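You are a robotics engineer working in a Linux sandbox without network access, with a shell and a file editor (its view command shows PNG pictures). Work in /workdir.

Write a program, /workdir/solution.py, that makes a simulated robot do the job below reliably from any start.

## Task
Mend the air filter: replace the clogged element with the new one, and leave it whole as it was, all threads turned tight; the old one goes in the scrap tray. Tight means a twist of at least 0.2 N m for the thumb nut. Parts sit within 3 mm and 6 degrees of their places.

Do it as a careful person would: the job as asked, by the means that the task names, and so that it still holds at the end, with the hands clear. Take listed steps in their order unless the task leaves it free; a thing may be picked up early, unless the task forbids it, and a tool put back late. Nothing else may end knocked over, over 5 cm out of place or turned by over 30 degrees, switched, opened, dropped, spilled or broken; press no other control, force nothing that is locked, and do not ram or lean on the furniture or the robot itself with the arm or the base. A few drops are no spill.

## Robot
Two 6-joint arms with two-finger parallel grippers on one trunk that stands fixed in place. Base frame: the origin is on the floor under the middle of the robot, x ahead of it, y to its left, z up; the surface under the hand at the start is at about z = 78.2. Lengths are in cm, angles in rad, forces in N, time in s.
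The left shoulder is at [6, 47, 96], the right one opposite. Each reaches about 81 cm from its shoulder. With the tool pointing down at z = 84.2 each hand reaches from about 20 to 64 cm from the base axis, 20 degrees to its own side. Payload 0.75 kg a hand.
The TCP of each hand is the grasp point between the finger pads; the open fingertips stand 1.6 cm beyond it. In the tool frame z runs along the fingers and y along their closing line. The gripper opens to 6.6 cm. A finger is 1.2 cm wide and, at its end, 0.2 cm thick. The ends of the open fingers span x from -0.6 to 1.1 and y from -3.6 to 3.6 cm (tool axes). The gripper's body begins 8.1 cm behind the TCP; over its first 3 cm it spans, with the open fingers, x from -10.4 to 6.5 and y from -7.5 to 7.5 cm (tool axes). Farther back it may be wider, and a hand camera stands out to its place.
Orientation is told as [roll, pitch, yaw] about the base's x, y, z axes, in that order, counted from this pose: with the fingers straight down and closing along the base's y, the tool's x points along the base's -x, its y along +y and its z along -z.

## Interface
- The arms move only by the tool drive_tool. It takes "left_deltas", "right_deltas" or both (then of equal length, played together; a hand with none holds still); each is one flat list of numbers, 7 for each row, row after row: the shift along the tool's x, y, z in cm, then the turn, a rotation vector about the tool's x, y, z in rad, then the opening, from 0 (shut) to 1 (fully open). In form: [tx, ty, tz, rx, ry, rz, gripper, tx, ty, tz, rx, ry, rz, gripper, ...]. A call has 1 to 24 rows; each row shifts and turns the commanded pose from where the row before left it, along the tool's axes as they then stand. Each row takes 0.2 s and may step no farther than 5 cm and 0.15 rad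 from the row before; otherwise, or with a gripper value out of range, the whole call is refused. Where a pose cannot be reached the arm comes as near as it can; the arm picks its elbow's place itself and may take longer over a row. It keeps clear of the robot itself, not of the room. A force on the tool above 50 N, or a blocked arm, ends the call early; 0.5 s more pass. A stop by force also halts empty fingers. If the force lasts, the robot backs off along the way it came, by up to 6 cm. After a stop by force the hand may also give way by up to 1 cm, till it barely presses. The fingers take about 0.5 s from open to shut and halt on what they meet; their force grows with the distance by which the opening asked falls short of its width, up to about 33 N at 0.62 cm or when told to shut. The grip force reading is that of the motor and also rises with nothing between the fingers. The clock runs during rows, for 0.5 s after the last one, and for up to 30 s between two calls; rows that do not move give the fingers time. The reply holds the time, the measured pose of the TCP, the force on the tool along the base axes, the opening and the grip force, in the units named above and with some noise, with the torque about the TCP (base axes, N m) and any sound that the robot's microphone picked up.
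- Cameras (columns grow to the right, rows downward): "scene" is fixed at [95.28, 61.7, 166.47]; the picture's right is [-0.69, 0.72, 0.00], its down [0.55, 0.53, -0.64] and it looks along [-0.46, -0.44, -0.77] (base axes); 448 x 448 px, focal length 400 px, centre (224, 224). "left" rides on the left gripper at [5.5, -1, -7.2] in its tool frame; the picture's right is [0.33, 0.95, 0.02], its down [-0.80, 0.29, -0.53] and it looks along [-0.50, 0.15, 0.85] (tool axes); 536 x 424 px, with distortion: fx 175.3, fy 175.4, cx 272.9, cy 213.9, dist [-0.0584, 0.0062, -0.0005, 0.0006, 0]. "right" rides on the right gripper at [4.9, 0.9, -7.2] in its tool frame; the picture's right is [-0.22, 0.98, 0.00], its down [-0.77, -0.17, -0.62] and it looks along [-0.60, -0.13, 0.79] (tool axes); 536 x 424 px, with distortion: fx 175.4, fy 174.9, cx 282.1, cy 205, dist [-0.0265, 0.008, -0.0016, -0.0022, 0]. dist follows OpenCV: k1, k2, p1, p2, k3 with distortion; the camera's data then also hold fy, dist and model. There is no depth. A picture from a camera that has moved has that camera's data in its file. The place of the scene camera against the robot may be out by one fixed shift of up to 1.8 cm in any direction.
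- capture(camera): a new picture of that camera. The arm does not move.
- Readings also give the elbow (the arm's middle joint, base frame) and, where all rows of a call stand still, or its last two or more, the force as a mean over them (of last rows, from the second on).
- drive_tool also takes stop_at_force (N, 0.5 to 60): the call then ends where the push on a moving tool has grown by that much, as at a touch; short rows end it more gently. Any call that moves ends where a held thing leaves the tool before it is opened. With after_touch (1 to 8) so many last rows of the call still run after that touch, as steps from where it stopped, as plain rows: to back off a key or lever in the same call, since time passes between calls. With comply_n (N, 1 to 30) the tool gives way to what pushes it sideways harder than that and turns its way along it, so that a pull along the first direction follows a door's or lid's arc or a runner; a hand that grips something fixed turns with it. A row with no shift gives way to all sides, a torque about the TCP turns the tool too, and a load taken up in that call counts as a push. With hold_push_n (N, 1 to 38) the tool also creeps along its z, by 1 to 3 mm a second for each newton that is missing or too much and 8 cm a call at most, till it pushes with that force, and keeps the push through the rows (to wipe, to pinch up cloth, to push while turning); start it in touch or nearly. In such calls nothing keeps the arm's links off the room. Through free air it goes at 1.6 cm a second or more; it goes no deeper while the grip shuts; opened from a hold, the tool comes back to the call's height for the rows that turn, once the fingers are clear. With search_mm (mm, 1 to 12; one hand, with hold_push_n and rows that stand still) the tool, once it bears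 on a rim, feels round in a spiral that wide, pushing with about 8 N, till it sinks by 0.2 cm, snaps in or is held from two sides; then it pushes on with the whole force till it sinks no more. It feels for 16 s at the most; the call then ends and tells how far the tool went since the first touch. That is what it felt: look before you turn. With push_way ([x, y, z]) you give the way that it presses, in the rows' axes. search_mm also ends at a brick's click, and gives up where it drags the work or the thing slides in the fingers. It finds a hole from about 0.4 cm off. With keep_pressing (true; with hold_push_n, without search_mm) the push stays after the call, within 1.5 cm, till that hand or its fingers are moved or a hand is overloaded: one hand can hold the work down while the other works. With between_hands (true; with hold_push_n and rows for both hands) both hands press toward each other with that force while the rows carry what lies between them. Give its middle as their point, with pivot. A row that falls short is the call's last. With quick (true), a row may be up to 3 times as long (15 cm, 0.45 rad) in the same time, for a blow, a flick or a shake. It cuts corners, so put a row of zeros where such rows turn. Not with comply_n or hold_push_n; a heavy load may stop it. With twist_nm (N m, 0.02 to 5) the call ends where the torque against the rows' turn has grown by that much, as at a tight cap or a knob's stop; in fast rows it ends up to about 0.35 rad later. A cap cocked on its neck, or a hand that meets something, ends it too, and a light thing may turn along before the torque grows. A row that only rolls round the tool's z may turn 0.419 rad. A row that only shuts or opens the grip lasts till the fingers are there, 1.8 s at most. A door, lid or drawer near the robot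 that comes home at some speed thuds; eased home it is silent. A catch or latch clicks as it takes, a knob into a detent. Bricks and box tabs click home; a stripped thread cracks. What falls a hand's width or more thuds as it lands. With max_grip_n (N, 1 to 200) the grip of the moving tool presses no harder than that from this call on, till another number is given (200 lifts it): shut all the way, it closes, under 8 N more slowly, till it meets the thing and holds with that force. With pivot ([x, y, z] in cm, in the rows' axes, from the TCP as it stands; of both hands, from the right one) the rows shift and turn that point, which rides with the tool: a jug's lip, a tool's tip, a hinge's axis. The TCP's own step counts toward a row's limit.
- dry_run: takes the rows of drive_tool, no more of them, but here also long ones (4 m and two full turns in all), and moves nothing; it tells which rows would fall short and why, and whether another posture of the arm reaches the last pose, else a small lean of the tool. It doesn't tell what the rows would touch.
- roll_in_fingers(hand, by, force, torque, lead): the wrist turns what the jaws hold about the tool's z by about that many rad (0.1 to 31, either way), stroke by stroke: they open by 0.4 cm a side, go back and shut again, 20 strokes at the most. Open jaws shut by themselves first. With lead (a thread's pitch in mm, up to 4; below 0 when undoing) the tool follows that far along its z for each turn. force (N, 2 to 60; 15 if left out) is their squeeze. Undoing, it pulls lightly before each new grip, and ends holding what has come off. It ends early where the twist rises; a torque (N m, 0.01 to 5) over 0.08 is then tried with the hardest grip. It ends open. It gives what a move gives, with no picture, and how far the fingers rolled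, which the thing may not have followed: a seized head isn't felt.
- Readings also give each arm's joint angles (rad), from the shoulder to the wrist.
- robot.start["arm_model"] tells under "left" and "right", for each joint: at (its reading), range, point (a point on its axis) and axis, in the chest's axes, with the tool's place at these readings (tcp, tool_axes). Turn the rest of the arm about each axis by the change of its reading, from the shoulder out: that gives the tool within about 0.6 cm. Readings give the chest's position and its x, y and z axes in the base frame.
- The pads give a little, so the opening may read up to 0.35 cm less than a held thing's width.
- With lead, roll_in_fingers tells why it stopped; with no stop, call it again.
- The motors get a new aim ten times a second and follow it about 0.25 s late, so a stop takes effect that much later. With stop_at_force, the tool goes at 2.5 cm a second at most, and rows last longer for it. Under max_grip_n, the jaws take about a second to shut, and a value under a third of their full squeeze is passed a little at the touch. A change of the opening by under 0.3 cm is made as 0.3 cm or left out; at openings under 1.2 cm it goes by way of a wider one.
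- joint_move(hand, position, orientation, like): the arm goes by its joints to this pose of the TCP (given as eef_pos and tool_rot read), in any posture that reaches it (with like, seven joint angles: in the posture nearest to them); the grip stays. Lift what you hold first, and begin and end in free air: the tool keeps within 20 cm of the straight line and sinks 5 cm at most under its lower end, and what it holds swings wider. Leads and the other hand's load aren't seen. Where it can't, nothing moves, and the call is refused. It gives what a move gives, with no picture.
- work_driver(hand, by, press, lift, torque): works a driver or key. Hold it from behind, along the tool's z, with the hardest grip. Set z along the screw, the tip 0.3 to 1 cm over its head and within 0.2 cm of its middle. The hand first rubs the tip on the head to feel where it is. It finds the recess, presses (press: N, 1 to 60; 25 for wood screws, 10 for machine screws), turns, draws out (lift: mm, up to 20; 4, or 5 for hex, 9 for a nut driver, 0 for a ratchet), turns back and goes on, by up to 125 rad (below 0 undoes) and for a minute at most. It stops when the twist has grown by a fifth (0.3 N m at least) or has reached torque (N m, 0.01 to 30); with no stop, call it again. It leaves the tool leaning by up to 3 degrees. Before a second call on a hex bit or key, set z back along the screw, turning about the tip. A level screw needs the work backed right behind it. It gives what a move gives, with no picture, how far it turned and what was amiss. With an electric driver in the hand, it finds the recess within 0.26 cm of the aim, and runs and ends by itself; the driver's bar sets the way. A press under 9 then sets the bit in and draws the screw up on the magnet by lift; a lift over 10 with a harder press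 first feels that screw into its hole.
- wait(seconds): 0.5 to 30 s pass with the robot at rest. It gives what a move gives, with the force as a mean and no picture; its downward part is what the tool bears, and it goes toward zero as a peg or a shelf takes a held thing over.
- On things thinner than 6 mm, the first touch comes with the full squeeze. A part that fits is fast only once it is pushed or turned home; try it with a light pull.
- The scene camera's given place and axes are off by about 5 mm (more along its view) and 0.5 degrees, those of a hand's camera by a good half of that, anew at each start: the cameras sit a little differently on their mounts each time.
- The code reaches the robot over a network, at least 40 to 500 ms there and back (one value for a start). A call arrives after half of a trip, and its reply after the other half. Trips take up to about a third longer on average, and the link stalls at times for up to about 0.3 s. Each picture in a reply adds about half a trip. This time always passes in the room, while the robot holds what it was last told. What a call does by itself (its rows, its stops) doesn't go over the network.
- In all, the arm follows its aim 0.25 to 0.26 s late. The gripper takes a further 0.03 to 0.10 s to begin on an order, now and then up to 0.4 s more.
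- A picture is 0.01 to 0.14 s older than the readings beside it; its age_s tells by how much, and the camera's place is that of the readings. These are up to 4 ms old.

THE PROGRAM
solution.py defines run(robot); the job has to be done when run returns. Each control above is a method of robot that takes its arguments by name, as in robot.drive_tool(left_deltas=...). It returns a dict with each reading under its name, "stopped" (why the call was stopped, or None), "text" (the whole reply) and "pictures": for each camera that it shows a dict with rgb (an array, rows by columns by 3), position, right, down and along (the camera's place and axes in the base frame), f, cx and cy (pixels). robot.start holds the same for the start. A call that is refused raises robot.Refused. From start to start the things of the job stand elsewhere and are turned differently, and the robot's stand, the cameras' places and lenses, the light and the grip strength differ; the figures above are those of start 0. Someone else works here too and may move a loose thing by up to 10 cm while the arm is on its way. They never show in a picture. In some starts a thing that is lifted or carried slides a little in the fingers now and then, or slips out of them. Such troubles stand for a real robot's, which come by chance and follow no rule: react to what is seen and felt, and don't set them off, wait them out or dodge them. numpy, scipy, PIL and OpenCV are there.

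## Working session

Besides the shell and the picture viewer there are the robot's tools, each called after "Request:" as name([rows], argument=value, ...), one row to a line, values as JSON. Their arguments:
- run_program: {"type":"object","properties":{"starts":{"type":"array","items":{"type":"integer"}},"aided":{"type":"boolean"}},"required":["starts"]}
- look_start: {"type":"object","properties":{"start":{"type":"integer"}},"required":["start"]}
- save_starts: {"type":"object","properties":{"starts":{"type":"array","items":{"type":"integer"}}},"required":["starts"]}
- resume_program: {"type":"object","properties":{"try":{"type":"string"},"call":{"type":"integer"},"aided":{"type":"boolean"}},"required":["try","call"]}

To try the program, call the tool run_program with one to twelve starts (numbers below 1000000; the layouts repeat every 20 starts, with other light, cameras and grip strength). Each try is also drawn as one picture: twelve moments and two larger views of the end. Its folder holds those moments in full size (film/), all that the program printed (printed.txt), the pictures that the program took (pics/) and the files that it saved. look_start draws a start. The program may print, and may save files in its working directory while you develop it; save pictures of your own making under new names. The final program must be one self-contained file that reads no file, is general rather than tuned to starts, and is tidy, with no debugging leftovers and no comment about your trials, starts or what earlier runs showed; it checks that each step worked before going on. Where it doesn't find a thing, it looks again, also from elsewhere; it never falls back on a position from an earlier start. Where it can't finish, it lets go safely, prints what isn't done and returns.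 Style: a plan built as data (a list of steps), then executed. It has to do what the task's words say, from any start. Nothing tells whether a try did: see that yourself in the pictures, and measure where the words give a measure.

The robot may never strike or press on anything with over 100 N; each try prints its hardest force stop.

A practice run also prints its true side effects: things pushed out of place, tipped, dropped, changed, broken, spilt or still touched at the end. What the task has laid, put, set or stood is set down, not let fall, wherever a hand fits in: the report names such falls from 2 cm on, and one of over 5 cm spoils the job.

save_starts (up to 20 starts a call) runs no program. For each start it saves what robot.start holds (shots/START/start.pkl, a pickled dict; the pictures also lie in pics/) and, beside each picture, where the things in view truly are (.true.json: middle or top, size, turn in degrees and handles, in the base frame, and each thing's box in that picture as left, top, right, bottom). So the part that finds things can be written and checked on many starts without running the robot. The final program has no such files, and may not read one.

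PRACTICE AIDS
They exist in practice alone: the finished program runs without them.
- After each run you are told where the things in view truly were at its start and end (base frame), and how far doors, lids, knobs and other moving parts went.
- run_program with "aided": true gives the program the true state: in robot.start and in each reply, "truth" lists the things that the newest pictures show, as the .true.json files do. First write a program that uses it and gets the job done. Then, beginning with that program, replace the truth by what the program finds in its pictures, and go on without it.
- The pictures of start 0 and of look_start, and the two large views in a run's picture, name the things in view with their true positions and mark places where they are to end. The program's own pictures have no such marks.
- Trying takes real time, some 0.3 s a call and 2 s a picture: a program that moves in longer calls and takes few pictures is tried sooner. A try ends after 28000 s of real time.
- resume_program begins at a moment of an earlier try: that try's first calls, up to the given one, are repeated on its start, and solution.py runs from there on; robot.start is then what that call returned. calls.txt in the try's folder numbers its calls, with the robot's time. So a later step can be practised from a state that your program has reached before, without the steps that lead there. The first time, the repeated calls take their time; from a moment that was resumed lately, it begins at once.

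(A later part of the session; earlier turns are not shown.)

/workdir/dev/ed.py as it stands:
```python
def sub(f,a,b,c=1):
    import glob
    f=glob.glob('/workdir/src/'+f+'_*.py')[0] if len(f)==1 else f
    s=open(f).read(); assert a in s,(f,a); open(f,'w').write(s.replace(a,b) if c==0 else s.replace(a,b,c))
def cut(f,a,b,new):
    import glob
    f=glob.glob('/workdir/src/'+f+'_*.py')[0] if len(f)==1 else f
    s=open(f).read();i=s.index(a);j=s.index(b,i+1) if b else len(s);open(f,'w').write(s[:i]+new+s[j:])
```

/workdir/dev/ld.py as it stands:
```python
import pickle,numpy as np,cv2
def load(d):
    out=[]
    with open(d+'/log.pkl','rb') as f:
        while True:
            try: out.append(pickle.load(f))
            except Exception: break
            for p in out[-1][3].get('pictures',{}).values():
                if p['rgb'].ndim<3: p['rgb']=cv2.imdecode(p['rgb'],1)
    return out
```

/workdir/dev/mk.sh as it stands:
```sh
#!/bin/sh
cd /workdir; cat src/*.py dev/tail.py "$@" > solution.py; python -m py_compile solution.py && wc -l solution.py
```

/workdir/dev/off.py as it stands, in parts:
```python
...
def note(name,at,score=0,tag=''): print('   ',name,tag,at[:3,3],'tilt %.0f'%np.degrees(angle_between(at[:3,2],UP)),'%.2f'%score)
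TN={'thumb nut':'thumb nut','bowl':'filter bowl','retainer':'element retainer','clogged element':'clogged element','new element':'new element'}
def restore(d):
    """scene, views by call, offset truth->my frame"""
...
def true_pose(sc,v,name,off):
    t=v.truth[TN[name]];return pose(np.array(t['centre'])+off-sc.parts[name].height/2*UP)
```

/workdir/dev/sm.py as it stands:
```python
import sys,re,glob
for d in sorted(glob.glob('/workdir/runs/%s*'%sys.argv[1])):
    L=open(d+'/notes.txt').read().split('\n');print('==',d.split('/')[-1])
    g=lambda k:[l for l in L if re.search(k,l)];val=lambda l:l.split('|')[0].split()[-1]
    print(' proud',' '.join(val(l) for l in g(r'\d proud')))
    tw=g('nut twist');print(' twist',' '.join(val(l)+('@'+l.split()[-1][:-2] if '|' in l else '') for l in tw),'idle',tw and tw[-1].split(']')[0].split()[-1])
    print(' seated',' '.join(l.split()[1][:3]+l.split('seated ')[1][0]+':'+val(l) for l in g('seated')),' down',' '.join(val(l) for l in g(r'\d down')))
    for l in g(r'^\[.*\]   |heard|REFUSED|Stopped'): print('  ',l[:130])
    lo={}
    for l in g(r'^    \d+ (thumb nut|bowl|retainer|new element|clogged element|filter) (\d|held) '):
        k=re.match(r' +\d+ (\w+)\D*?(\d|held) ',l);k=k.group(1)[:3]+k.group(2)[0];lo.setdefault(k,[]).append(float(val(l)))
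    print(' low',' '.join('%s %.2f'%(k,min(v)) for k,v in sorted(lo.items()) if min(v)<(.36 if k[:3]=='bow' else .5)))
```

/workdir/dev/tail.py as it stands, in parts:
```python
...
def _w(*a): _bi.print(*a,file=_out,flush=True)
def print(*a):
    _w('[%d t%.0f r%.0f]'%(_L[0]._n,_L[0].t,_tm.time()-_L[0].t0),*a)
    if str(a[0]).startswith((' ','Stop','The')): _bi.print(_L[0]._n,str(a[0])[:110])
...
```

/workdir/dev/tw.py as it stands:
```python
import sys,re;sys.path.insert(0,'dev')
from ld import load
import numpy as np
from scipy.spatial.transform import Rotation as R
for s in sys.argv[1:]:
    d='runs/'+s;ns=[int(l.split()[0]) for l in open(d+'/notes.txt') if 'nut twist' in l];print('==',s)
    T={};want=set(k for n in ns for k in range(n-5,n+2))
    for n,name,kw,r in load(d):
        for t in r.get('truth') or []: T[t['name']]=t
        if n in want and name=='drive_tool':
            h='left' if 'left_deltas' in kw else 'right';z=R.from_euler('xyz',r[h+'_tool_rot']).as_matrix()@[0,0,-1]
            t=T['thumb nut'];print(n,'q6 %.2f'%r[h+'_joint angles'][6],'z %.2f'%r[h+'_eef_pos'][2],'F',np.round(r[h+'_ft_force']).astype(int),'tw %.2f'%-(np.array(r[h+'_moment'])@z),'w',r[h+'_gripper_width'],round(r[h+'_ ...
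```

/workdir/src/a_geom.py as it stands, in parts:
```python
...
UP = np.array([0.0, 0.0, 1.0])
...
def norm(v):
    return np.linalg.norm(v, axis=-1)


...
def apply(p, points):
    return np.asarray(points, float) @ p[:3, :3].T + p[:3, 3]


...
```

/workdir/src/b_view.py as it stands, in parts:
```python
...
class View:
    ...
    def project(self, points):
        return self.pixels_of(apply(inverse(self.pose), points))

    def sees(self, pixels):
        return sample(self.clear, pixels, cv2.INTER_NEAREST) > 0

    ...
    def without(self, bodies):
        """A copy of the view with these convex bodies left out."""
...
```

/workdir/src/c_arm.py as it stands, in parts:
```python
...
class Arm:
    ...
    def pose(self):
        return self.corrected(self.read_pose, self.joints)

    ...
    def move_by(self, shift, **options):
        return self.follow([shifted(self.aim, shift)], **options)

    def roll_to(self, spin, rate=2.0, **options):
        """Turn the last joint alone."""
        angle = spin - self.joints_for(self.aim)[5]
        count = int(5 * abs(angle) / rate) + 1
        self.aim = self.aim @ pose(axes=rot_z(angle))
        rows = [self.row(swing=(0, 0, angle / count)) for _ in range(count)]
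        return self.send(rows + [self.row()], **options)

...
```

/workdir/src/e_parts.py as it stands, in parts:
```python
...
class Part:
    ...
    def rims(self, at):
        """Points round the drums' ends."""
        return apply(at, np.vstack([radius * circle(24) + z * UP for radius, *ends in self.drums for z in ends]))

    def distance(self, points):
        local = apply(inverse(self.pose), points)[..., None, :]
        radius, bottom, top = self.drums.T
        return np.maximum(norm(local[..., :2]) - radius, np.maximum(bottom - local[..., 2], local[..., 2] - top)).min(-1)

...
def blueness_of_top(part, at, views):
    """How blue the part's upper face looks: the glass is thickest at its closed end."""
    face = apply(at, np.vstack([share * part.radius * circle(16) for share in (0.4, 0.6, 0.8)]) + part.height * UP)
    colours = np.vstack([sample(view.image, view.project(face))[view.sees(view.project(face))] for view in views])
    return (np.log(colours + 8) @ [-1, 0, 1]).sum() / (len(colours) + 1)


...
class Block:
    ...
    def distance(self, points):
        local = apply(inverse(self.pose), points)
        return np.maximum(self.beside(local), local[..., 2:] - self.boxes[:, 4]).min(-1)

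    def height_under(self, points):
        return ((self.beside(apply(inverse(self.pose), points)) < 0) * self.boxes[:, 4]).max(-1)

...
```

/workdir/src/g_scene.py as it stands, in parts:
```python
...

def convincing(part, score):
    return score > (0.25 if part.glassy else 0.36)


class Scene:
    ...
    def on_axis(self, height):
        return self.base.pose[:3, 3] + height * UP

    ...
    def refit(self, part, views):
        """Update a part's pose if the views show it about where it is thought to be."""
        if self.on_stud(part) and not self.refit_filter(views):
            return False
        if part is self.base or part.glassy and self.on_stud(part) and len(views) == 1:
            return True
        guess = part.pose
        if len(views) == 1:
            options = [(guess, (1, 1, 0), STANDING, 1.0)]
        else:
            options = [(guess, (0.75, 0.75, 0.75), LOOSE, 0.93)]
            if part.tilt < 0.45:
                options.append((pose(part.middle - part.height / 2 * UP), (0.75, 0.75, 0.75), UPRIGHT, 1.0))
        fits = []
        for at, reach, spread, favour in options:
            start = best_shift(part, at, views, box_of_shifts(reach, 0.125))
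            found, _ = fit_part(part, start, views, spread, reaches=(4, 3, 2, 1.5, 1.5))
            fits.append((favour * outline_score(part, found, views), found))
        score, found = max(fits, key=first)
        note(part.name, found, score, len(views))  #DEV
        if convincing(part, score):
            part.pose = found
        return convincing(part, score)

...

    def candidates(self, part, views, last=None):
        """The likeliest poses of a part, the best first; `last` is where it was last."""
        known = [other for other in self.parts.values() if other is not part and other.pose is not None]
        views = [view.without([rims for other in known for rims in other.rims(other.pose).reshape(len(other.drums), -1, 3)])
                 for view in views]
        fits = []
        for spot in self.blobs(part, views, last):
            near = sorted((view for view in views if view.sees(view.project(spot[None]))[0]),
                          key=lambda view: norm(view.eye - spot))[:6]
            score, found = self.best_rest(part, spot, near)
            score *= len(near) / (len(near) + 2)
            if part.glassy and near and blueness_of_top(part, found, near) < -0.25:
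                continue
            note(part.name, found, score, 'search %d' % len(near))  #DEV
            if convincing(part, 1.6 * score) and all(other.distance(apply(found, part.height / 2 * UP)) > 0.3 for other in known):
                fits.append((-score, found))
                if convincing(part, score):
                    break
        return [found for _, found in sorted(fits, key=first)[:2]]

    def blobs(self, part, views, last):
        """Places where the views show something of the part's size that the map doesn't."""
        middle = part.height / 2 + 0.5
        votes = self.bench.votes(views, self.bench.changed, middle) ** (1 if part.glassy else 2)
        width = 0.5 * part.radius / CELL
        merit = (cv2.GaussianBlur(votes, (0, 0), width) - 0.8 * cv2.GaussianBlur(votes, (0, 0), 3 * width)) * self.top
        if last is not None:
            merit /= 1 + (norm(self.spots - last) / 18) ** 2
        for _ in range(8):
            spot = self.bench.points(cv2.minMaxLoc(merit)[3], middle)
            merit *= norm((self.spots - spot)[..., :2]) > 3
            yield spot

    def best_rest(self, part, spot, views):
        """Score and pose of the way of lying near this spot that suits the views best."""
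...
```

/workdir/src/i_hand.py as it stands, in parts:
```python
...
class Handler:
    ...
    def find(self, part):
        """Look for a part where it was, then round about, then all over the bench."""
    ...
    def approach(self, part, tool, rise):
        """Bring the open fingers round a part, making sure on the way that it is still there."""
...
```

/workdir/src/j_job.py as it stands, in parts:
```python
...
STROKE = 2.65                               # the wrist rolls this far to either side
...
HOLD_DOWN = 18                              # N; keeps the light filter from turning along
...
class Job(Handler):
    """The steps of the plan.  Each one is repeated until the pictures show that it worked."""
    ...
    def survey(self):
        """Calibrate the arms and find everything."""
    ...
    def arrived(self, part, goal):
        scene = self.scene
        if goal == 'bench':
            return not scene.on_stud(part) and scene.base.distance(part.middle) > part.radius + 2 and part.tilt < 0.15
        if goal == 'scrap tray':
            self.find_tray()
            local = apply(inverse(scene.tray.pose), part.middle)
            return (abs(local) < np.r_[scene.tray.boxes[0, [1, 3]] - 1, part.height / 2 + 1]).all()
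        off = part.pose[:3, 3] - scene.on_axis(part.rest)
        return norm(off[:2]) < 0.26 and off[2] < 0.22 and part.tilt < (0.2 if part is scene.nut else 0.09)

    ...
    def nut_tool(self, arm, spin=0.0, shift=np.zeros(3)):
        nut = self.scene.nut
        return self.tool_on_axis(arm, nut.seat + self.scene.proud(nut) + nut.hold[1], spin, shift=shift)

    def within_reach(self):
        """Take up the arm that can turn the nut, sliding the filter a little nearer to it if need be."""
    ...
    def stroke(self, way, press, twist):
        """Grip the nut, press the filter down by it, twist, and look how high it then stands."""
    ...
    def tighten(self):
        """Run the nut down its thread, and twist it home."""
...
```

View /workdir/pics/a.png

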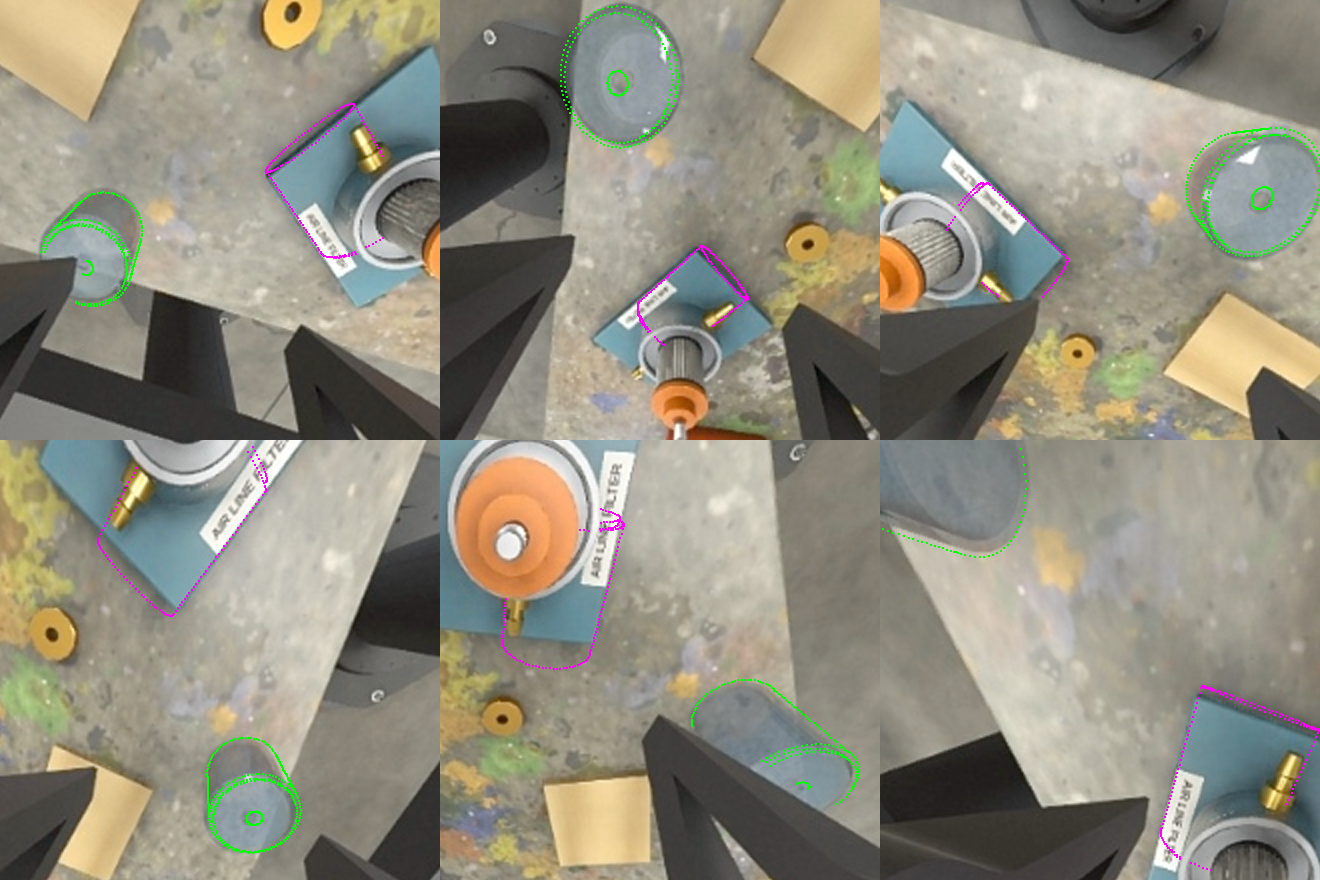

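```bash
cd /workdir/dev && python - <<'E'
from ed import *
cut('g','    def candidates(','    def blobs(','''    def candidates(self, part, views, last=None):
        """The likeliest poses of a part, the best first; `last` is where it was last."""
        known = [other for other in self.parts.values() if other is not part and other.pose is not None]
        bodies = [rims for other in known for rims in other.rims(other.pose).reshape(len(other.drums), -1, 3)]
        if part.glassy:
            known += [self.plate, self.tray]
            bodies.append(self.plate.corners())
        views, fits = [view.without(bodies) for view in views], []
        for spot in self.blobs(part, views, last):
            near = sorted((view for view in views if view.sees(view.project(spot[None]))[0]),
                          key=lambda view: norm(view.eye - spot))[:6]
            score, found = self.best_rest(part, spot, near)
            score *= len(near) / (len(near) + 2)
            if part.glassy and near and blueness_of_top(part, found, near) < -0.25:
                continue
            note(part.name, found, score, 'search %d' % len(near))  #DEV
            body = np.vstack([part.rims(found), apply(found, part.height / 2 * UP)])
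            if convincing(part, 1.6 * score) and all(other.distance(body).min() > -0.7 for other in known):
                fits.append((-score, found))
                if convincing(part, score) and not part.glassy:
                    break
        return [found for _, found in sorted(fits, key=first)[:3]]

''')
sub('e','''    def height_under(''','''    def corners(self):
        """Those of the first box."""
        x0, x1, y0, y1, top = self.boxes[0]
        return apply(self.pose, list(itertools.product((x0, x1), (y0, y1), (0, top))))

    def height_under(''')
E
cd ..; cat > dev/t4.py <<'E'
from off import *
import re
for d,ns in (('021_start32',(480,519)),('020_start23',(473,))):
  sc,V,off=restore('runs/'+d);calls=sorted(V)
  for n in ns:
    v=V[n]
    for q in TN: sc.parts[q].pose=true_pose(sc,v,q,off)
    sc.base.pose=sc.final['base'];sc.plate.pose=sc.final['plate']
    b=sc.parts['bowl'];print(d,n,b.middle);last=b.middle+[4,-4,0];b.pose=None
    vs=[V[c] for c in calls if c<=n][-4:];t=time.time()
    C=sc.candidates(b,vs,last);print('  ->',[apply(c,3.6*UP) for c in C],time.time()-t)
E
python dev/t4.py; grep -h " bowl 2 " runs/0{13,17,20,21}_*/notes.txt | awk -F'|' '{n=split($1,a," ");printf "%s\n",a[n]}' | sort | tr '\n' ' '
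```

```text
021_start32 480 [31.78 21.3  81.21]
    bowl search 4 [28.24 13.27 85.13] tilt 160 0.20
    bowl search 3 [28.21 13.23 85.1 ] tilt 160 0.20
    bowl search 4 [31.99 21.44 77.46] tilt 0 0.41
    bowl search 2 [26.98  3.76 80.13] tilt 90 0.15
    bowl search 4 [32.   21.44 77.46] tilt 0 0.41
    bowl search 3 [29.21 12.25 79.5 ] tilt 70 0.18
    bowl search 4 [25.85 18.18 79.35] tilt 92 0.14
  -> [array([32.  , 21.45, 81.06]), array([32.  , 21.45, 81.06]), array([27.07, 12.95, 81.74])] 13.249811887741089
021_start32 519 [31.78 21.3  81.21]
    bowl search 2 [31.93 21.43 77.48] tilt 0 0.22
    bowl search 3 [26.33  9.33 79.06] tilt 89 0.19
    bowl search 2 [31.94 21.43 77.5 ] tilt 0 0.22
    bowl search 3 [28.68 12.23 77.96] tilt 64 0.19
    bowl search 3 [29.03  6.65 78.1 ] tilt 59 0.17
    bowl search 2 [31.73 22.04 84.86] tilt 144 0.15
    bowl search 3 [26.31 11.41 79.34] tilt 90 0.16
  -> [array([31.96, 21.43, 81.08]), array([31.96, 21.43, 81.1 ]), array([26.18, 12.93, 79.11])] 12.173696041107178
020_start23 473 [33.87 23.64 81.36]
    bowl search 4 [37.   24.91 81.32] tilt 90 0.39
    bowl search 3 [37.02 24.91 81.35] tilt 90 0.36
    bowl search 4 [39.1  15.14 83.19] tilt 113 0.15
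    bowl search 3 [27.98 15.56 85.25] tilt 134 0.14
    bowl search 3 [25.33 20.85 82.03] tilt 100 0.16
    bowl search 3 [30.4   7.31 82.06] tilt 90 0.21
    bowl search 3 [25.31 20.84 82.03] tilt 100 0.16
  -> [array([33.62, 23.68, 81.32]), array([33.63, 23.68, 81.33]), array([27.97,  9.97, 82.07])] 16.711665391921997
0.08 0.10 0.21 0.26 0.33 0.33 0.36 0.39 0.40 0.41 0.41 0.41 0.42 0.42 0.42 0.43 0.43 0.43 0.43 0.44 0.44 0.44 0.45 0.46 0.46 0.46 0.46 0.46 0.46 0.47 0.47 0.47 0.47 0.47 0.47 0.48 0.49 0.49 0.49 0.49 0.50 0.50 0.50 0.50 0.50 0.50 0.50 0.51 0.53 0.56 0.56 0.56 0.56 0.57 0.58 0.59 0.65 
```

```bash
cd /workdir/dev && python - <<'E'
from ed import *
sub('g','''def convincing(part, score):
    return score > (0.25 if part.glassy else 0.36)''','''def convincing(part, score, strict=False):
    return score > (0.36 if not part.glassy else 0.31 if strict else 0.25)''')
sub('g','''        if convincing(part, score):
            part.pose = found
        return convincing(part, score)''','''        there = convincing(part, score, len(views) > 1)
        if there:
            part.pose = found
        return there''')
E
cd ..; cat > dev/t5.py <<'E'
from off import *
import re
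D=[]
for d in sorted(glob.glob('runs/017_*')+glob.glob('runs/02[01]_*')):
    L=open(d+'/notes.txt').read().split('\n');N=[];arm=False
    for l in L:
        if 'bowl seated' in l: arm=True
        if ' down ' in l: arm=False
        m=re.match(r' +(\d+) (filter|bowl) 2 \[(.*?)\]',l)
        if m and m[2]=='filter': f=np.array(m[3].split(),float)
        elif m and arm: N.append((int(m[1]),f,np.array(m[3].split(),float)));arm=False
    if not N: continue
    sc,V,off=restore(d);calls=sorted(V)
    for n,f,p in N:
        vs=[V[c] for c in calls if c<=n][-2:];T=vs[1].truth;b=copy.copy(sc.parts['bowl'])
        sc.base.pose=pose(f)
        for q in TN: sc.parts[q].pose=pose(f+sc.parts[q].seat*UP) if q in('retainer','new element') else None
        tp=T['filter bowl']['centre'][2]-T['air filter base']['centre'][2]-1.31*sc.scale
        print(d[5:],n,p-f-b.seat*UP,'true %.2f'%tp)
        for v in vs: v.arm=None
        D.append((d[5:],n,vs,copy.deepcopy(b),pose(f+b.seat*UP),tp))
pickle.dump([(a,n,[v.__dict__ for v in vs],dict(b.__dict__,screens=[dict(s.__dict__,screens=[]) for s in b.screens]),p,tp) for a,n,vs,b,p,tp in D],open('/tmp/bowls.pkl','wb'))
E
python dev/t5.py
```

```text
017_start22 465 [-0.03 -0.07 -0.02] true 0.02
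017_start24 492 [ 0.02 -0.05 -0.02] true 0.05
017_start26 463 [ 0.07 -0.11 -0.14] true 0.01
017_start28 480 [ 0.02 -0.05 -0.  ] true 0.13
020_start23 527 [0.04 0.08 0.38] true 0.36
020_start23 581 [ 0.07  0.   -0.01] true 0.06
020_start29 476 [ 0.03  0.11 -0.03] true 0.04
020_start30 487 [ 0.04 -0.02  0.04] true 0.08
020_start31 444 [ 0.    0.04 -0.05] true 0.06
020_start40 455 [ 0.02  0.07 -0.05] true 0.04
020_start41 750 [-0.28 -0.05  0.18] true -0.04
020_start41 792 [ 0.    0.09 -0.03] true -0.04
021_start33 558 [ 0.05 -0.05 -0.19] true 0.05
021_start34 427 [-0.03 -0.09 -0.05] true 0.07
021_start35 606 [0.27 0.09 0.01] true 0.05
021_start35 663 [0.   0.   0.05] true 0.05
021_start36 446 [ 0.08 -0.07  0.01] true 0.10
021_start37 502 [0.06 0.   0.05] true 0.10
021_start38 476 [ 0.08 -0.03 -0.04] true 0.07
021_start39 451 [ 0.02  0.1  -0.06] true 0.05
```

```bash
cd /workdir/dev && python - <<'E'
from ed import *
sub('j','off = part.pose[:3, 3] - scene.on_axis(part.rest)','off = part.middle - scene.on_axis(part.rest + part.height / 2)')
E
cat > x4.py <<'E'
def _run(robot):
    j=Job(robot);j.survey();sc=j.scene;j.find(sc.nut);T=robot.truth
    def st(k): _w('C',k,'%d'%((T['thumb nut']['yaw']-T['air filter base']['yaw']+180)%360-180),T['air filter base']['yaw'],T['air filter base']['centre'])
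    st('start');j.within_reach();a=j.arm;st('shift')
    j.approach(sc.nut,j.nut_tool(a,STROKE),2.5)
    j.stroke(-1,HOLD_DOWN,lambda:a.roll_to(0.3));a.move_by(2*UP);st('loose')
    j.tighten();st('tight')
E
cd ..; dev/mk.sh dev/x4.py
```

```text
1893 solution.py
```

Request:
run_program(starts=[33,35,36,37,41,27], aided=true)

```text
start 33: the program ran to its end; ended at 260 s after 200 calls; force stops 0; side effects: none; picture: runs/022_start33/film.png
truly, at the start (base frame, cm): air filter base middle [44.3, 3.3, 84.7], turned -112.0 degrees; new element middle [47.6, 24.3, 82.1], turned -74.0 degrees; element retainer middle [44.3, 3.3, 88.2], turned -112.0 degrees; filter bowl middle [44.3, 3.3, 86.0], turned -112.0 degrees; thumb nut middle [44.3, 3.3, 90.5], turned -56.0 degrees; clogged element middle [44.3, 3.3, 85.0], turned -112.0 degrees; scrap top [40.6, -27.2, 79.1], turned -94.0 degrees; spares board middle [47.4, 22.1, 79.2], turned -79.0 degrees; scrap tray middle [40.6, -27.2, 80.2], turned -94.0 degrees; air filter leaflet middle [49.9, 53.2, 92.2], turned -93.0 degrees; mixing cup middle [64.8, 37.6, 80.8], turned -139.0 degrees; used cotton swab middle [68.0, 17.2, 78.9], turned -89.0 degrees; air hose middle [69.3, 7.5, 79.6]
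truly, at the end (base frame, cm): air filter base middle [43.5, 4.0, 84.7], turned -115.0 degrees; new element middle [47.6, 24.3, 82.1], turned -74.0 degrees; element retainer middle [43.4, 4.0, 88.2], turned -118.0 degrees; filter bowl middle [43.4, 3.9, 86.0], turned -165.0 degrees; thumb nut middle [43.5, 4.0, 90.2], turned -132.0 degrees; clogged element middle [43.5, 4.0, 85.0], turned -116.0 degrees; scrap top [40.6, -27.2, 79.1], turned -94.0 degrees; spares board middle [47.4, 22.1, 79.2], turned -79.0 degrees; air hose middle [69.3, 7.5, 79.6]; used cotton swab middle [68.0, 17.2, 78.9], turned -89.0 degrees; scrap tray middle [40.6, -27.2, 80.2], turned -94.0 degrees; mixing cup middle [64.8, 37.6, 80.8], turned -139.0 degrees; sponge middle [82.3, 6.1, 80.4]; paper towel middle [78.4, -14.9, 78.9], its own corners [[75.4, -3.2, 79.2], [69.8, -23.2, 79.4], [81.3, -26.5, 79.3], [86.9, -6.7, 79.7]], 100% lying open; airbrush needle stop middle [61.9, -31.7, 79.3], turned to 0.0 degrees (shut 0.0, open 360.0)
truly, parts that move: airbrush needle stop turns from 0 (shut) to 360 (open) degrees: 0 at the start, 0 to 0 on the way, 0 at the end

start 35: the program ran to its end; ended at 192 s after 127 calls; force stops 0; side effects: none; picture: runs/022_start35/film.png
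truly, at the start (base frame, cm): air filter base middle [40.7, 8.1, 83.5], turned -113.0 degrees; new element middle [52.8, 21.3, 80.8], turned -116.0 degrees; element retainer middle [40.7, 8.1, 87.1], turned -113.0 degrees; filter bowl middle [40.7, 8.1, 84.8], turned -113.0 degrees; thumb nut middle [40.7, 8.1, 89.1], turned -113.0 degrees; clogged element middle [40.7, 8.1, 83.8], turned -113.0 degrees; scrap top [41.0, -15.6, 77.9], turned -114.0 degrees; scrap tray middle [41.0, -15.6, 78.9], turned -114.0 degrees; spares board middle [49.9, 23.3, 77.9], turned -125.0 degrees; air filter leaflet middle [54.3, 53.8, 90.7], turned -90.0 degrees; used cotton swab middle [69.1, 16.2, 77.7], turned -88.0 degrees; air hose middle [68.6, 7.4, 78.3]; airbrush needle stop middle [63.9, -32.7, 78.0], turned to 0.0 degrees (shut 0.0, open 360.0)
truly, at the end (base frame, cm): air filter base middle [40.7, 8.1, 83.5], turned -113.0 degrees; new element middle [52.8, 21.3, 80.8], turned -116.0 degrees; element retainer middle [40.7, 8.1, 87.1], turned -113.0 degrees; filter bowl middle [40.7, 8.2, 84.8], turned 116.0 degrees; thumb nut middle [40.7, 8.1, 89.1], turned -132.0 degrees; clogged element middle [40.7, 8.1, 83.8], turned -113.0 degrees; scrap top [41.0, -15.6, 77.9], turned -114.0 degrees; spares board middle [49.9, 23.3, 77.9], turned -125.0 degrees; scrap tray middle [41.0, -15.6, 78.9], turned -114.0 degrees; air hose middle [68.6, 7.4, 78.3]
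truly, parts that move: airbrush needle stop turns from 0 (shut) to 360 (open) degrees: 0 at the start, 0 to 0 on the way, 0 at the end

start 36: the program ran to its end; ended at 175 s after 134 calls; force stops 0; side effects: none; picture: runs/022_start36/film.png
truly, at the start (base frame, cm): air filter base middle [40.5, 8.6, 85.1], turned -120.0 degrees; new element middle [41.3, 25.9, 82.4], turned -136.0 degrees; element retainer middle [40.5, 8.6, 88.8], turned -120.0 degrees; filter bowl middle [40.5, 8.6, 86.5], turned -120.0 degrees; thumb nut middle [40.5, 8.6, 91.0], turned 53.0 degrees; clogged element middle [40.5, 8.6, 85.4], turned -120.0 degrees; scrap top [30.6, -12.0, 79.2], turned -90.0 degrees; scrap tray middle [30.6, -12.0, 80.2], turned -90.0 degrees; spares board middle [36.8, 24.7, 79.3], turned -122.0 degrees; used cotton swab middle [58.8, 25.8, 79.0], turned -86.0 degrees; air filter leaflet middle [37.6, 60.5, 92.5], turned -92.0 degrees; airbrush needle stop middle [54.9, -23.3, 79.4], turned to 0.0 degrees (shut 0.0, open 360.0); mixing cup middle [55.8, 46.5, 80.9], turned -49.0 degrees; airbrush middle [54.3, -29.8, 79.7], turned -84.0 degrees; air hose middle [63.4, 16.2, 79.7]
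truly, at the end (base frame, cm): air filter base middle [40.5, 8.7, 85.1], turned -121.0 degrees; new element middle [41.3, 25.9, 82.4], turned -136.0 degrees; element retainer middle [40.5, 8.7, 88.8], turned -121.0 degrees; filter bowl middle [40.5, 8.7, 86.5], turned -81.0 degrees; thumb nut middle [40.5, 8.7, 90.9], turned -133.0 degrees; clogged element middle [40.5, 8.7, 85.4], turned -121.0 degrees; scrap top [30.6, -12.0, 79.2], turned -90.0 degrees; spares board middle [36.8, 24.7, 79.3], turned -122.0 degrees; scrap tray middle [30.6, -12.0, 80.2], turned -90.0 degrees; air hose middle [63.4, 16.2, 79.7]; used cotton swab middle [58.8, 25.8, 79.0], turned -86.0 degrees; sponge middle [73.6, 15.4, 80.5]; paper towel middle [70.7, -5.7, 79.0], its own corners [[67.2, 5.8, 79.3], [62.4, -14.4, 79.5], [74.1, -17.2, 79.4], [78.8, 2.9, 79.8]], 100% lying open; airbrush needle stop middle [54.9, -23.3, 79.4], turned to 0.0 degrees (shut 0.0, open 360.0); nozzle cap middle [82.7, 12.9, 91.1], turned -85.0 degrees; nozzle cap middle [83.1, 6.9, 91.1], turned -95.0 degrees
truly, parts that move: airbrush needle stop turns from 0 (shut) to 360 (open) degrees: 0 at the start, 0 to 0 on the way, 0 at the end; airbrush air button slides from 0 (shut) to 2 (open) mm: -0 at the start, -0 to -0 on the way, -0 at the end; airbrush paint lever turns from 0 (shut) to 22 (open) degrees: -0 at the start, -0 to -0 on the way, -0 at the end

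start 37: the program ran to its end; ended at 214 s after 152 calls; force stops 0; side effects: none; picture: runs/022_start37/film.png
truly, at the start (base frame, cm): air filter base middle [44.6, -3.4, 84.8], turned -48.0 degrees; new element middle [42.1, 20.4, 81.5], turned -15.0 degrees; element retainer middle [44.6, -3.4, 88.5], turned -48.0 degrees; filter bowl middle [44.6, -3.4, 86.2], turned -48.0 degrees; thumb nut middle [44.6, -3.4, 90.7], turned -68.0 degrees; clogged element middle [44.6, -3.4, 85.1], turned -48.0 degrees; scrap top [35.5, -28.3, 78.9], turned -93.0 degrees; scrap tray middle [35.5, -28.3, 80.0], turned -93.0 degrees; spares board middle [47.7, 13.4, 79.0], turned -101.0 degrees; airbrush needle stop middle [60.7, -38.5, 79.1], turned to 0.0 degrees (shut 0.0, open 360.0)
truly, at the end (base frame, cm): air filter base middle [43.2, -5.2, 84.8], turned -49.0 degrees; new element middle [42.1, 20.4, 81.5], turned -15.0 degrees; element retainer middle [43.2, -5.1, 88.5], turned -48.0 degrees; filter bowl middle [43.1, -5.2, 86.2], turned -48.0 degrees; thumb nut middle [43.2, -5.2, 90.6], turned -69.0 degrees; clogged element middle [43.2, -5.1, 85.1], turned -48.0 degrees; scrap top [35.5, -28.3, 78.9], turned -93.0 degrees; spares board middle [47.7, 13.4, 79.0], turned -101.0 degrees; scrap tray middle [35.5, -28.3, 80.0], turned -93.0 degrees; air filter leaflet middle [42.9, 46.7, 91.1], turned -91.0 degrees; air hose middle [69.1, 0.9, 79.4]; used cotton swab middle [66.0, 10.5, 78.7], turned -88.0 degrees; airbrush needle stop middle [60.7, -38.5, 79.1], turned to 0.0 degrees (shut 0.0, open 360.0); paper towel middle [77.0, -21.5, 78.7], its own corners [[73.8, -9.8, 79.0], [68.5, -29.9, 79.1], [80.1, -33.1, 79.0], [85.3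, -13.1, 79.5]], 100% lying open; sponge middle [80.5, -0.4, 80.1]
truly, parts that move: airbrush needle stop turns from 0 (shut) to 360 (open) degrees: 0 at the start, 0 to 0 on the way, 0 at the end

start 41: the program ran to its end; ended at 193 s after 127 calls; force stops 0; side effects: none; picture: runs/022_start41/film.png
truly, at the start (base frame, cm): air filter base middle [39.5, -9.3, 84.4], turned -46.0 degrees; new element middle [46.9, 15.7, 81.8], turned -92.0 degrees; element retainer middle [39.5, -9.3, 87.9], turned -46.0 degrees; filter bowl middle [39.5, -9.3, 85.6], turned -46.0 degrees; thumb nut middle [39.5, -9.3, 89.9], turned -110.0 degrees; clogged element middle [39.5, -9.3, 84.6], turned -46.0 degrees; scrap top [41.0, -37.0, 78.8], turned -74.0 degrees; spares board middle [46.7, 12.9, 78.8], turned -145.0 degrees; scrap tray middle [41.0, -37.0, 80.0], turned -74.0 degrees; airbrush needle stop middle [57.7, -41.8, 78.9], turned to 0.0 degrees (shut 0.0, open 360.0); nozzle cap middle [70.4, -47.7, 92.4], turned -97.0 degrees; airbrush middle [56.3, -48.2, 79.2], turned -91.0 degrees; detail brush middle [63.8, -50.3, 78.6], turned 163.0 degrees; round squeeze bottle middle [70.4, -47.7, 84.8], turned -97.0 degrees; cleaning pot lid middle [61.0, -62.7, 84.0], turned -75.0 degrees; used cotton swab middle [67.2, 6.5, 78.6], turned -93.0 degrees
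truly, at the end (base frame, cm): air filter base middle [39.5, -9.3, 84.4], turned -50.0 degrees; new element middle [46.9, 15.7, 81.8], turned -92.0 degrees; element retainer middle [39.5, -9.3, 87.9], turned -50.0 degrees; filter bowl middle [39.5, -9.3, 85.6], turned -50.0 degrees; thumb nut middle [39.5, -9.3, 89.8], turned -62.0 degrees; clogged element middle [39.5, -9.3, 84.6], turned -50.0 degrees; scrap top [41.0, -37.0, 78.8], turned -74.0 degrees; spares board middle [46.7, 12.9, 78.8], turned -145.0 degrees; air filter leaflet middle [46.9, 45.3, 92.6], turned -94.0 degrees; scrap tray middle [41.0, -37.0, 80.0], turned -74.0 degrees; air hose middle [66.7, -2.3, 79.2]; used cotton swab middle [67.2, 6.5, 78.6], turned -93.0 degrees; airbrush needle stop middle [57.7, -41.8, 78.9], turned to 0.0 degrees (shut 0.0, open 360.0); paper towel middle [75.3, -26.2, 78.5], its own corners [[73.2, -14.4, 78.9], [66.2, -33.9, 79.0], [77.4, -38.0, 78.9], [84.4, -18.6, 79.4]], 100% lying open; sponge middle [80.7, -5.6, 80.0]
truly, parts that move: airbrush needle stop turns from 0 (shut) to 360 (open) degrees: 0 at the start, 0 to 0 on the way, 0 at the end; airbrush air button slides from 0 (shut) to 2 (open) mm: -0 at the start, -0 to -0 on the way, -0 at the end

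start 27: the program ran to its end; ended at 245 s after 171 calls; force stops 0; side effects: none; picture: runs/022_start27/film.png
truly, at the start (base frame, cm): air filter base middle [47.9, 5.2, 83.4], turned -78.0 degrees; new element middle [58.1, 25.4, 80.6], turned -155.0 degrees; element retainer middle [47.9, 5.2, 87.1], turned -78.0 degrees; filter bowl middle [47.9, 5.2, 84.8], turned -78.0 degrees; thumb nut middle [47.9, 5.2, 89.4], turned 27.0 degrees; clogged element middle [47.9, 5.2, 83.7], turned -78.0 degrees; scrap top [48.3, -22.5, 77.5], turned -100.0 degrees; scrap tray middle [48.3, -22.5, 78.6], turned -100.0 degrees; spares board middle [59.9, 27.2, 77.6], turned -103.0 degrees
truly, at the end (base frame, cm): air filter base middle [45.9, 7.1, 83.4], turned -81.0 degrees; new element middle [58.1, 25.4, 80.6], turned -155.0 degrees; element retainer middle [45.9, 7.0, 87.1], turned -81.0 degrees; filter bowl middle [45.8, 7.1, 84.8], turned 15.0 degrees; thumb nut middle [45.9, 7.1, 89.2], turned -92.0 degrees; clogged element middle [45.9, 7.0, 83.7], turned -81.0 degrees; scrap top [48.3, -22.5, 77.5], turned -100.0 degrees; spares board middle [59.9, 27.2, 77.6], turned -103.0 degrees; scrap tray middle [48.3, -22.5, 78.6], turned -100.0 degrees; air hose middle [76.8, 7.1, 78.0]; used cotton swab middle [77.1, 16.9, 77.3], turned -100.0 degrees; airbrush needle stop middle [61.3, -29.8, 77.7], turned to 0.0 degrees (shut 0.0, open 360.0)
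truly, parts that move: airbrush needle stop turns from 0 (shut) to 360 (open) degrees: 0 at the start, 0 to 0 on the way, 0 at the end
```

```bash
cd /workdir; python dev/sm.py 022 | grep -v "seated\|low" | cut -c1-260; for d in runs/022_*; do echo $d; grep "^C \| shift " $d/notes.txt | tr '\n' ';' | cut -c1-330; echo; done; python dev/tw.py 022_start41 022_start27 022_start35
```

```text
== 022_start27
 proud 0.09 -0.04 -0.05
 twist 0.20@-83 0.24@-84 0.19@-84 0.15@-85 0.14@-85 0.10@-85 -0.01@-85 0.17@-85 0.28@-85 0.34@-86 0.35@-88 0.41@-89 0.49@-90 idle 0.1
== 022_start33
 proud 0.04 -0.05 -0.08 -0.13
 twist 0.07@-62 0.13@-64 0.15@-66 0.17@-68 0.15@-70 0.13@-73 0.15@-75 0.14@-78 0.14@-80 0.11@-82 0.11@-85 0.17@-87 0.20@-89 0.17@-91 0.15@-94 0.15@-96 0.15@-98 0.17@-101 0.25@-118 0.28@-120 0.33@-122 0.21@-123 0.34@-125 0.22@-127 0.27@-129 0.20@-129 0.31@-131 
== 022_start35
 proud -0.04
 twist 0.18@-117 0.19@-119 0.21@-120 0.22@-122 0.27@-124 0.28@-126 0.35@-127 0.30@-129 0.39@-130 0.39@-132 idle 0.1
== 022_start36
 proud -0.00 0.00
 twist 0.22@-125 0.28@-126 0.32@-128 0.37@-129 0.39@-131 0.45@-132 idle 0.1
== 022_start37
 proud -0.02 -0.09
 twist 0.20@-58 0.28@-60 0.30@-62 0.30@-64 0.30@-66 0.36@-67 0.34@-68 idle 0.1
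== 022_start41
 proud -0.00 -0.09
 twist 0.30@-57 0.35@-58 0.33@-59 0.36@-61 0.35@-62 idle 0.1
runs/022_start27
C start 105 -78.0 [47.9, 5.2, 83.4];    74 shift  [-2.25  2.25  0.  ] tilt 23 0.04 ;C shift 105 -79.0 [46.1, 7.0, 83.4];C loose -121 -79.0 [46.1, 7.0, 83.4];C tight -11 -81.0 [45.9, 7.1, 83.4];

runs/022_start33
C start 56 -112.0 [44.3, 3.3, 84.7];    73 shift  [-1.5  1.5  0. ] tilt 23 0.00 ;C shift 56 -115.0 [43.5, 4.0, 84.7];C loose -172 -115.0 [43.5, 4.0, 84.7];C tight -17 -115.0 [43.5, 4.0, 84.7];

runs/022_start35
C start 0 -113.0 [40.7, 8.1, 83.5];C shift 0 -113.0 [40.7, 8.1, 83.5];C loose 129 -113.0 [40.7, 8.1, 83.5];C tight -19 -113.0 [40.7, 8.1, 83.5];

runs/022_start36
C start 173 -120.0 [40.5, 8.6, 85.1];C shift 173 -120.0 [40.5, 8.6, 85.1];C loose -53 -120.0 [40.5, 8.6, 85.1];C tight -12 -121.0 [40.5, 8.7, 85.1];

runs/022_start37
C start -20 -48.0 [44.6, -3.4, 84.8];    73 shift  [-1.5  -2.25  0.  ] tilt 23 0.04 ;C shift -20 -48.0 [43.2, -5.2, 84.8];C loose 114 -48.0 [43.2, -5.2, 84.8];C tight -20 -49.0 [43.2, -5.2, 84.8];

runs/022_start41
C start -64 -46.0 [39.5, -9.3, 84.4];C shift -64 -46.0 [39.5, -9.3, 84.4];C loose 68 -46.0 [39.5, -9.3, 84.4];C tight -12 -50.0 [39.5, -9.3, 84.4];

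== 022_start41
106 q6 -2.65 z 91.17 F [0 0 3] tw -0.03 w 2.7 33 nut 89.2 106 bowl -46 base -46 
107 q6 -2.65 z 91.16 F [ 4  4 17] tw 0.00 w 2.7 33 nut 89.2 105 bowl -46 base -46 
108 q6 -0.01 z 91.03 F [-1 -1 16] tw 0.04 w 2.66 33 nut 89.1 -57 bowl -46 base -46 
109 q6 0.10 z 90.79 F [-2 -2  1] tw -0.26 w 2.66 33 nut 89.1 -57 bowl -45 base -45 STOP
110 q6 0.09 z 90.79 F [-5 -3 10] tw -0.23 w 2.64 33 nut 89.1 -57 bowl -45 base -45 
111 q6 0.10 z 90.78 F [-1 -2 10] tw 0.40 w 2.64 33 nut 89.1 -57 bowl -45 base -45 
112 q6 0.14 z 90.76 F [-4 -3 10] tw 0.45 w 2.64 33 nut 89.1 -58 bowl -47 base -46 
113 q6 0.19 z 90.73 F [ 2  3 13] tw 0.43 w 2.64 33 nut 89.1 -59 bowl -48 base -48 
114 q6 0.22 z 90.72 F [ 0  2 10] tw 0.46 w 2.64 34 nut 89.1 -61 bowl -49 base -49 
115 q6 0.27 z 90.70 F [ 2  2 11] tw 0.45 w 2.66 33 nut 89.1 -62 bowl -50 base -50 
116 q6 0.27 z 90.69 F [ 1  1 -5] tw 0.15 w 2.66 33 nut 89.1 -62 bowl -50 base -50 
== 022_start27
142 q6 2.65 z 90.85 F [-7  8 -2] tw 0.01 w 5.08 0 nut 88.5 -46 bowl 16 base -79 
143 q6 2.65 z 90.85 F [ 4 -5  3] tw -0.02 w 2.88 33 nut 88.5 -46 bowl 16 base -79 
144 q6 2.65 z 90.85 F [ 2 -2 16] tw 0.05 w 2.88 33 nut 88.5 -46 bowl 16 base -79 
145 q6 1.97 z 90.75 F [-2  1  2] tw -0.30 w 2.88 33 nut 88.5 -82 bowl 16 base -79 STOP
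146 q6 1.98 z 90.74 F [ 6 -6 14] tw -0.22 w 2.88 32 nut 88.5 -82 bowl 16 base -79 
147 q6 1.95 z 90.74 F [ 4 -3 11] tw 0.30 w 2.88 33 nut 88.5 -83 bowl 16 base -79 
148 q6 1.92 z 90.73 F [-4  5  7] tw 0.34 w 2.88 33 nut 88.5 -84 bowl 16 base -79 
149 q6 1.88 z 90.69 F [ 4 -4 14] tw 0.29 w 2.88 33 nut 88.5 -84 bowl 16 base -79 
150 q6 1.84 z 90.66 F [ 4 -4 11] tw 0.25 w 2.88 33 nut 88.5 -85 bowl 16 base -79 
151 q6 1.80 z 90.63 F [ 3 -3  9] tw 0.24 w 2.84 33 nut 88.5 -85 bowl 16 base -79 
152 q6 1.76 z 90.62 F [ 3 -2  9] tw 0.20 w 2.84 31 nut 88.5 -85 bowl 16 base -79 
153 q6 1.71 z 90.60 F [ 2 -3  8] tw 0.09 w 2.81 31 nut 88.5 -85 bowl 16 base -79 
154 q6 1.68 z 90.58 F [ 3 -4 12] tw 0.27 w 2.81 30 nut 88.5 -85 bowl 16 base -79 
155 q6 1.64 z 90.55 F [ 4 -4 12] tw 0.38 w 2.81 30 nut 88.5 -85 bowl 16 base -79 
156 q6 1.60 z 90.53 F [ 6 -7 12] tw 0.44 w 2.81 30 nut 88.5 -86 bowl 16 base -79 
157 q6 1.57 z 90.53 F [-5  4  6] tw 0.45 w 2.81 30 nut 88.5 -88 bowl 16 base -79 
158 q6 1.53 z 90.53 F [-2  1  8] tw 0.51 w 2.81 31 nut 88.5 -89 bowl 16 base -79 
159 q6 1.49 z 90.51 F [ 7 -7 12] tw 0.59 w 2.81 31 nut 88.5 -90 bowl 16 base -79 
160 q6 1.47 z 90.55 F [ -6   6 -12] tw 0.07 w 2.81 32 nut 88.5 -92 bowl 15 base -81 
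== 022_start35
101 q6 2.64 z 90.17 F [ 0 -1  2] tw 0.08 w 5.02 0 nut 88.4 16 bowl 116 base -113 
102 q6 2.64 z 90.14 F [1 0 2] tw -0.01 w 2.75 33 nut 88.4 17 bowl 116 base -113 
103 q6 2.64 z 90.15 F [-3  5 19] tw 0.01 w 2.75 33 nut 88.4 17 bowl 116 base -113 
104 q6 0.16 z 89.85 F [ 1 -2  3] tw -0.20 w 2.67 33 nut 88.3 -116 bowl 116 base -113 STOP
105 q6 0.16 z 89.86 F [ 0  2 13] tw -0.02 w 2.67 33 nut 88.3 -116 bowl 116 base -113 
106 q6 0.14 z 89.85 F [ 1 -2 13] tw 0.28 w 2.67 33 nut 88.3 -117 bowl 116 base -113 
107 q6 0.10 z 89.85 F [ 0 -2 12] tw 0.29 w 2.67 33 nut 88.3 -119 bowl 116 base -113 
108 q6 0.07 z 89.85 F [-3  2 13] tw 0.31 w 2.67 33 nut 88.3 -120 bowl 116 base -113 
109 q6 0.02 z 89.85 F [-2  1 11] tw 0.32 w 2.67 34 nut 88.3 -122 bowl 116 base -113 
110 q6 -0.01 z 89.85 F [ 0  0 12] tw 0.37 w 2.67 33 nut 88.3 -124 bowl 116 base -113 
111 q6 -0.06 z 89.85 F [ 0  0 11] tw 0.38 w 2.67 33 nut 88.3 -126 bowl 116 base -113 
112 q6 -0.09 z 89.85 F [-1  0 12] tw 0.45 w 2.67 34 nut 88.3 -127 bowl 116 base -113 
113 q6 -0.13 z 89.86 F [-1  1 12] tw 0.40 w 2.67 33 nut 88.3 -129 bowl 116 base -113 
114 q6 -0.18 z 89.88 F [-3  1 12] tw 0.49 w 2.67 33 nut 88.3 -130 bowl 116 base -113 
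115 q6 -0.21 z 89.87 F [-1  0 12] tw 0.49 w 2.67 33 nut 88.3 -132 bowl 116 base -113 
116 q6 -0.21 z 89.86 F [ 0 -3  0] tw 0.46 w 2.67 33 nut 88.3 -132 bowl 116 base -113 
```

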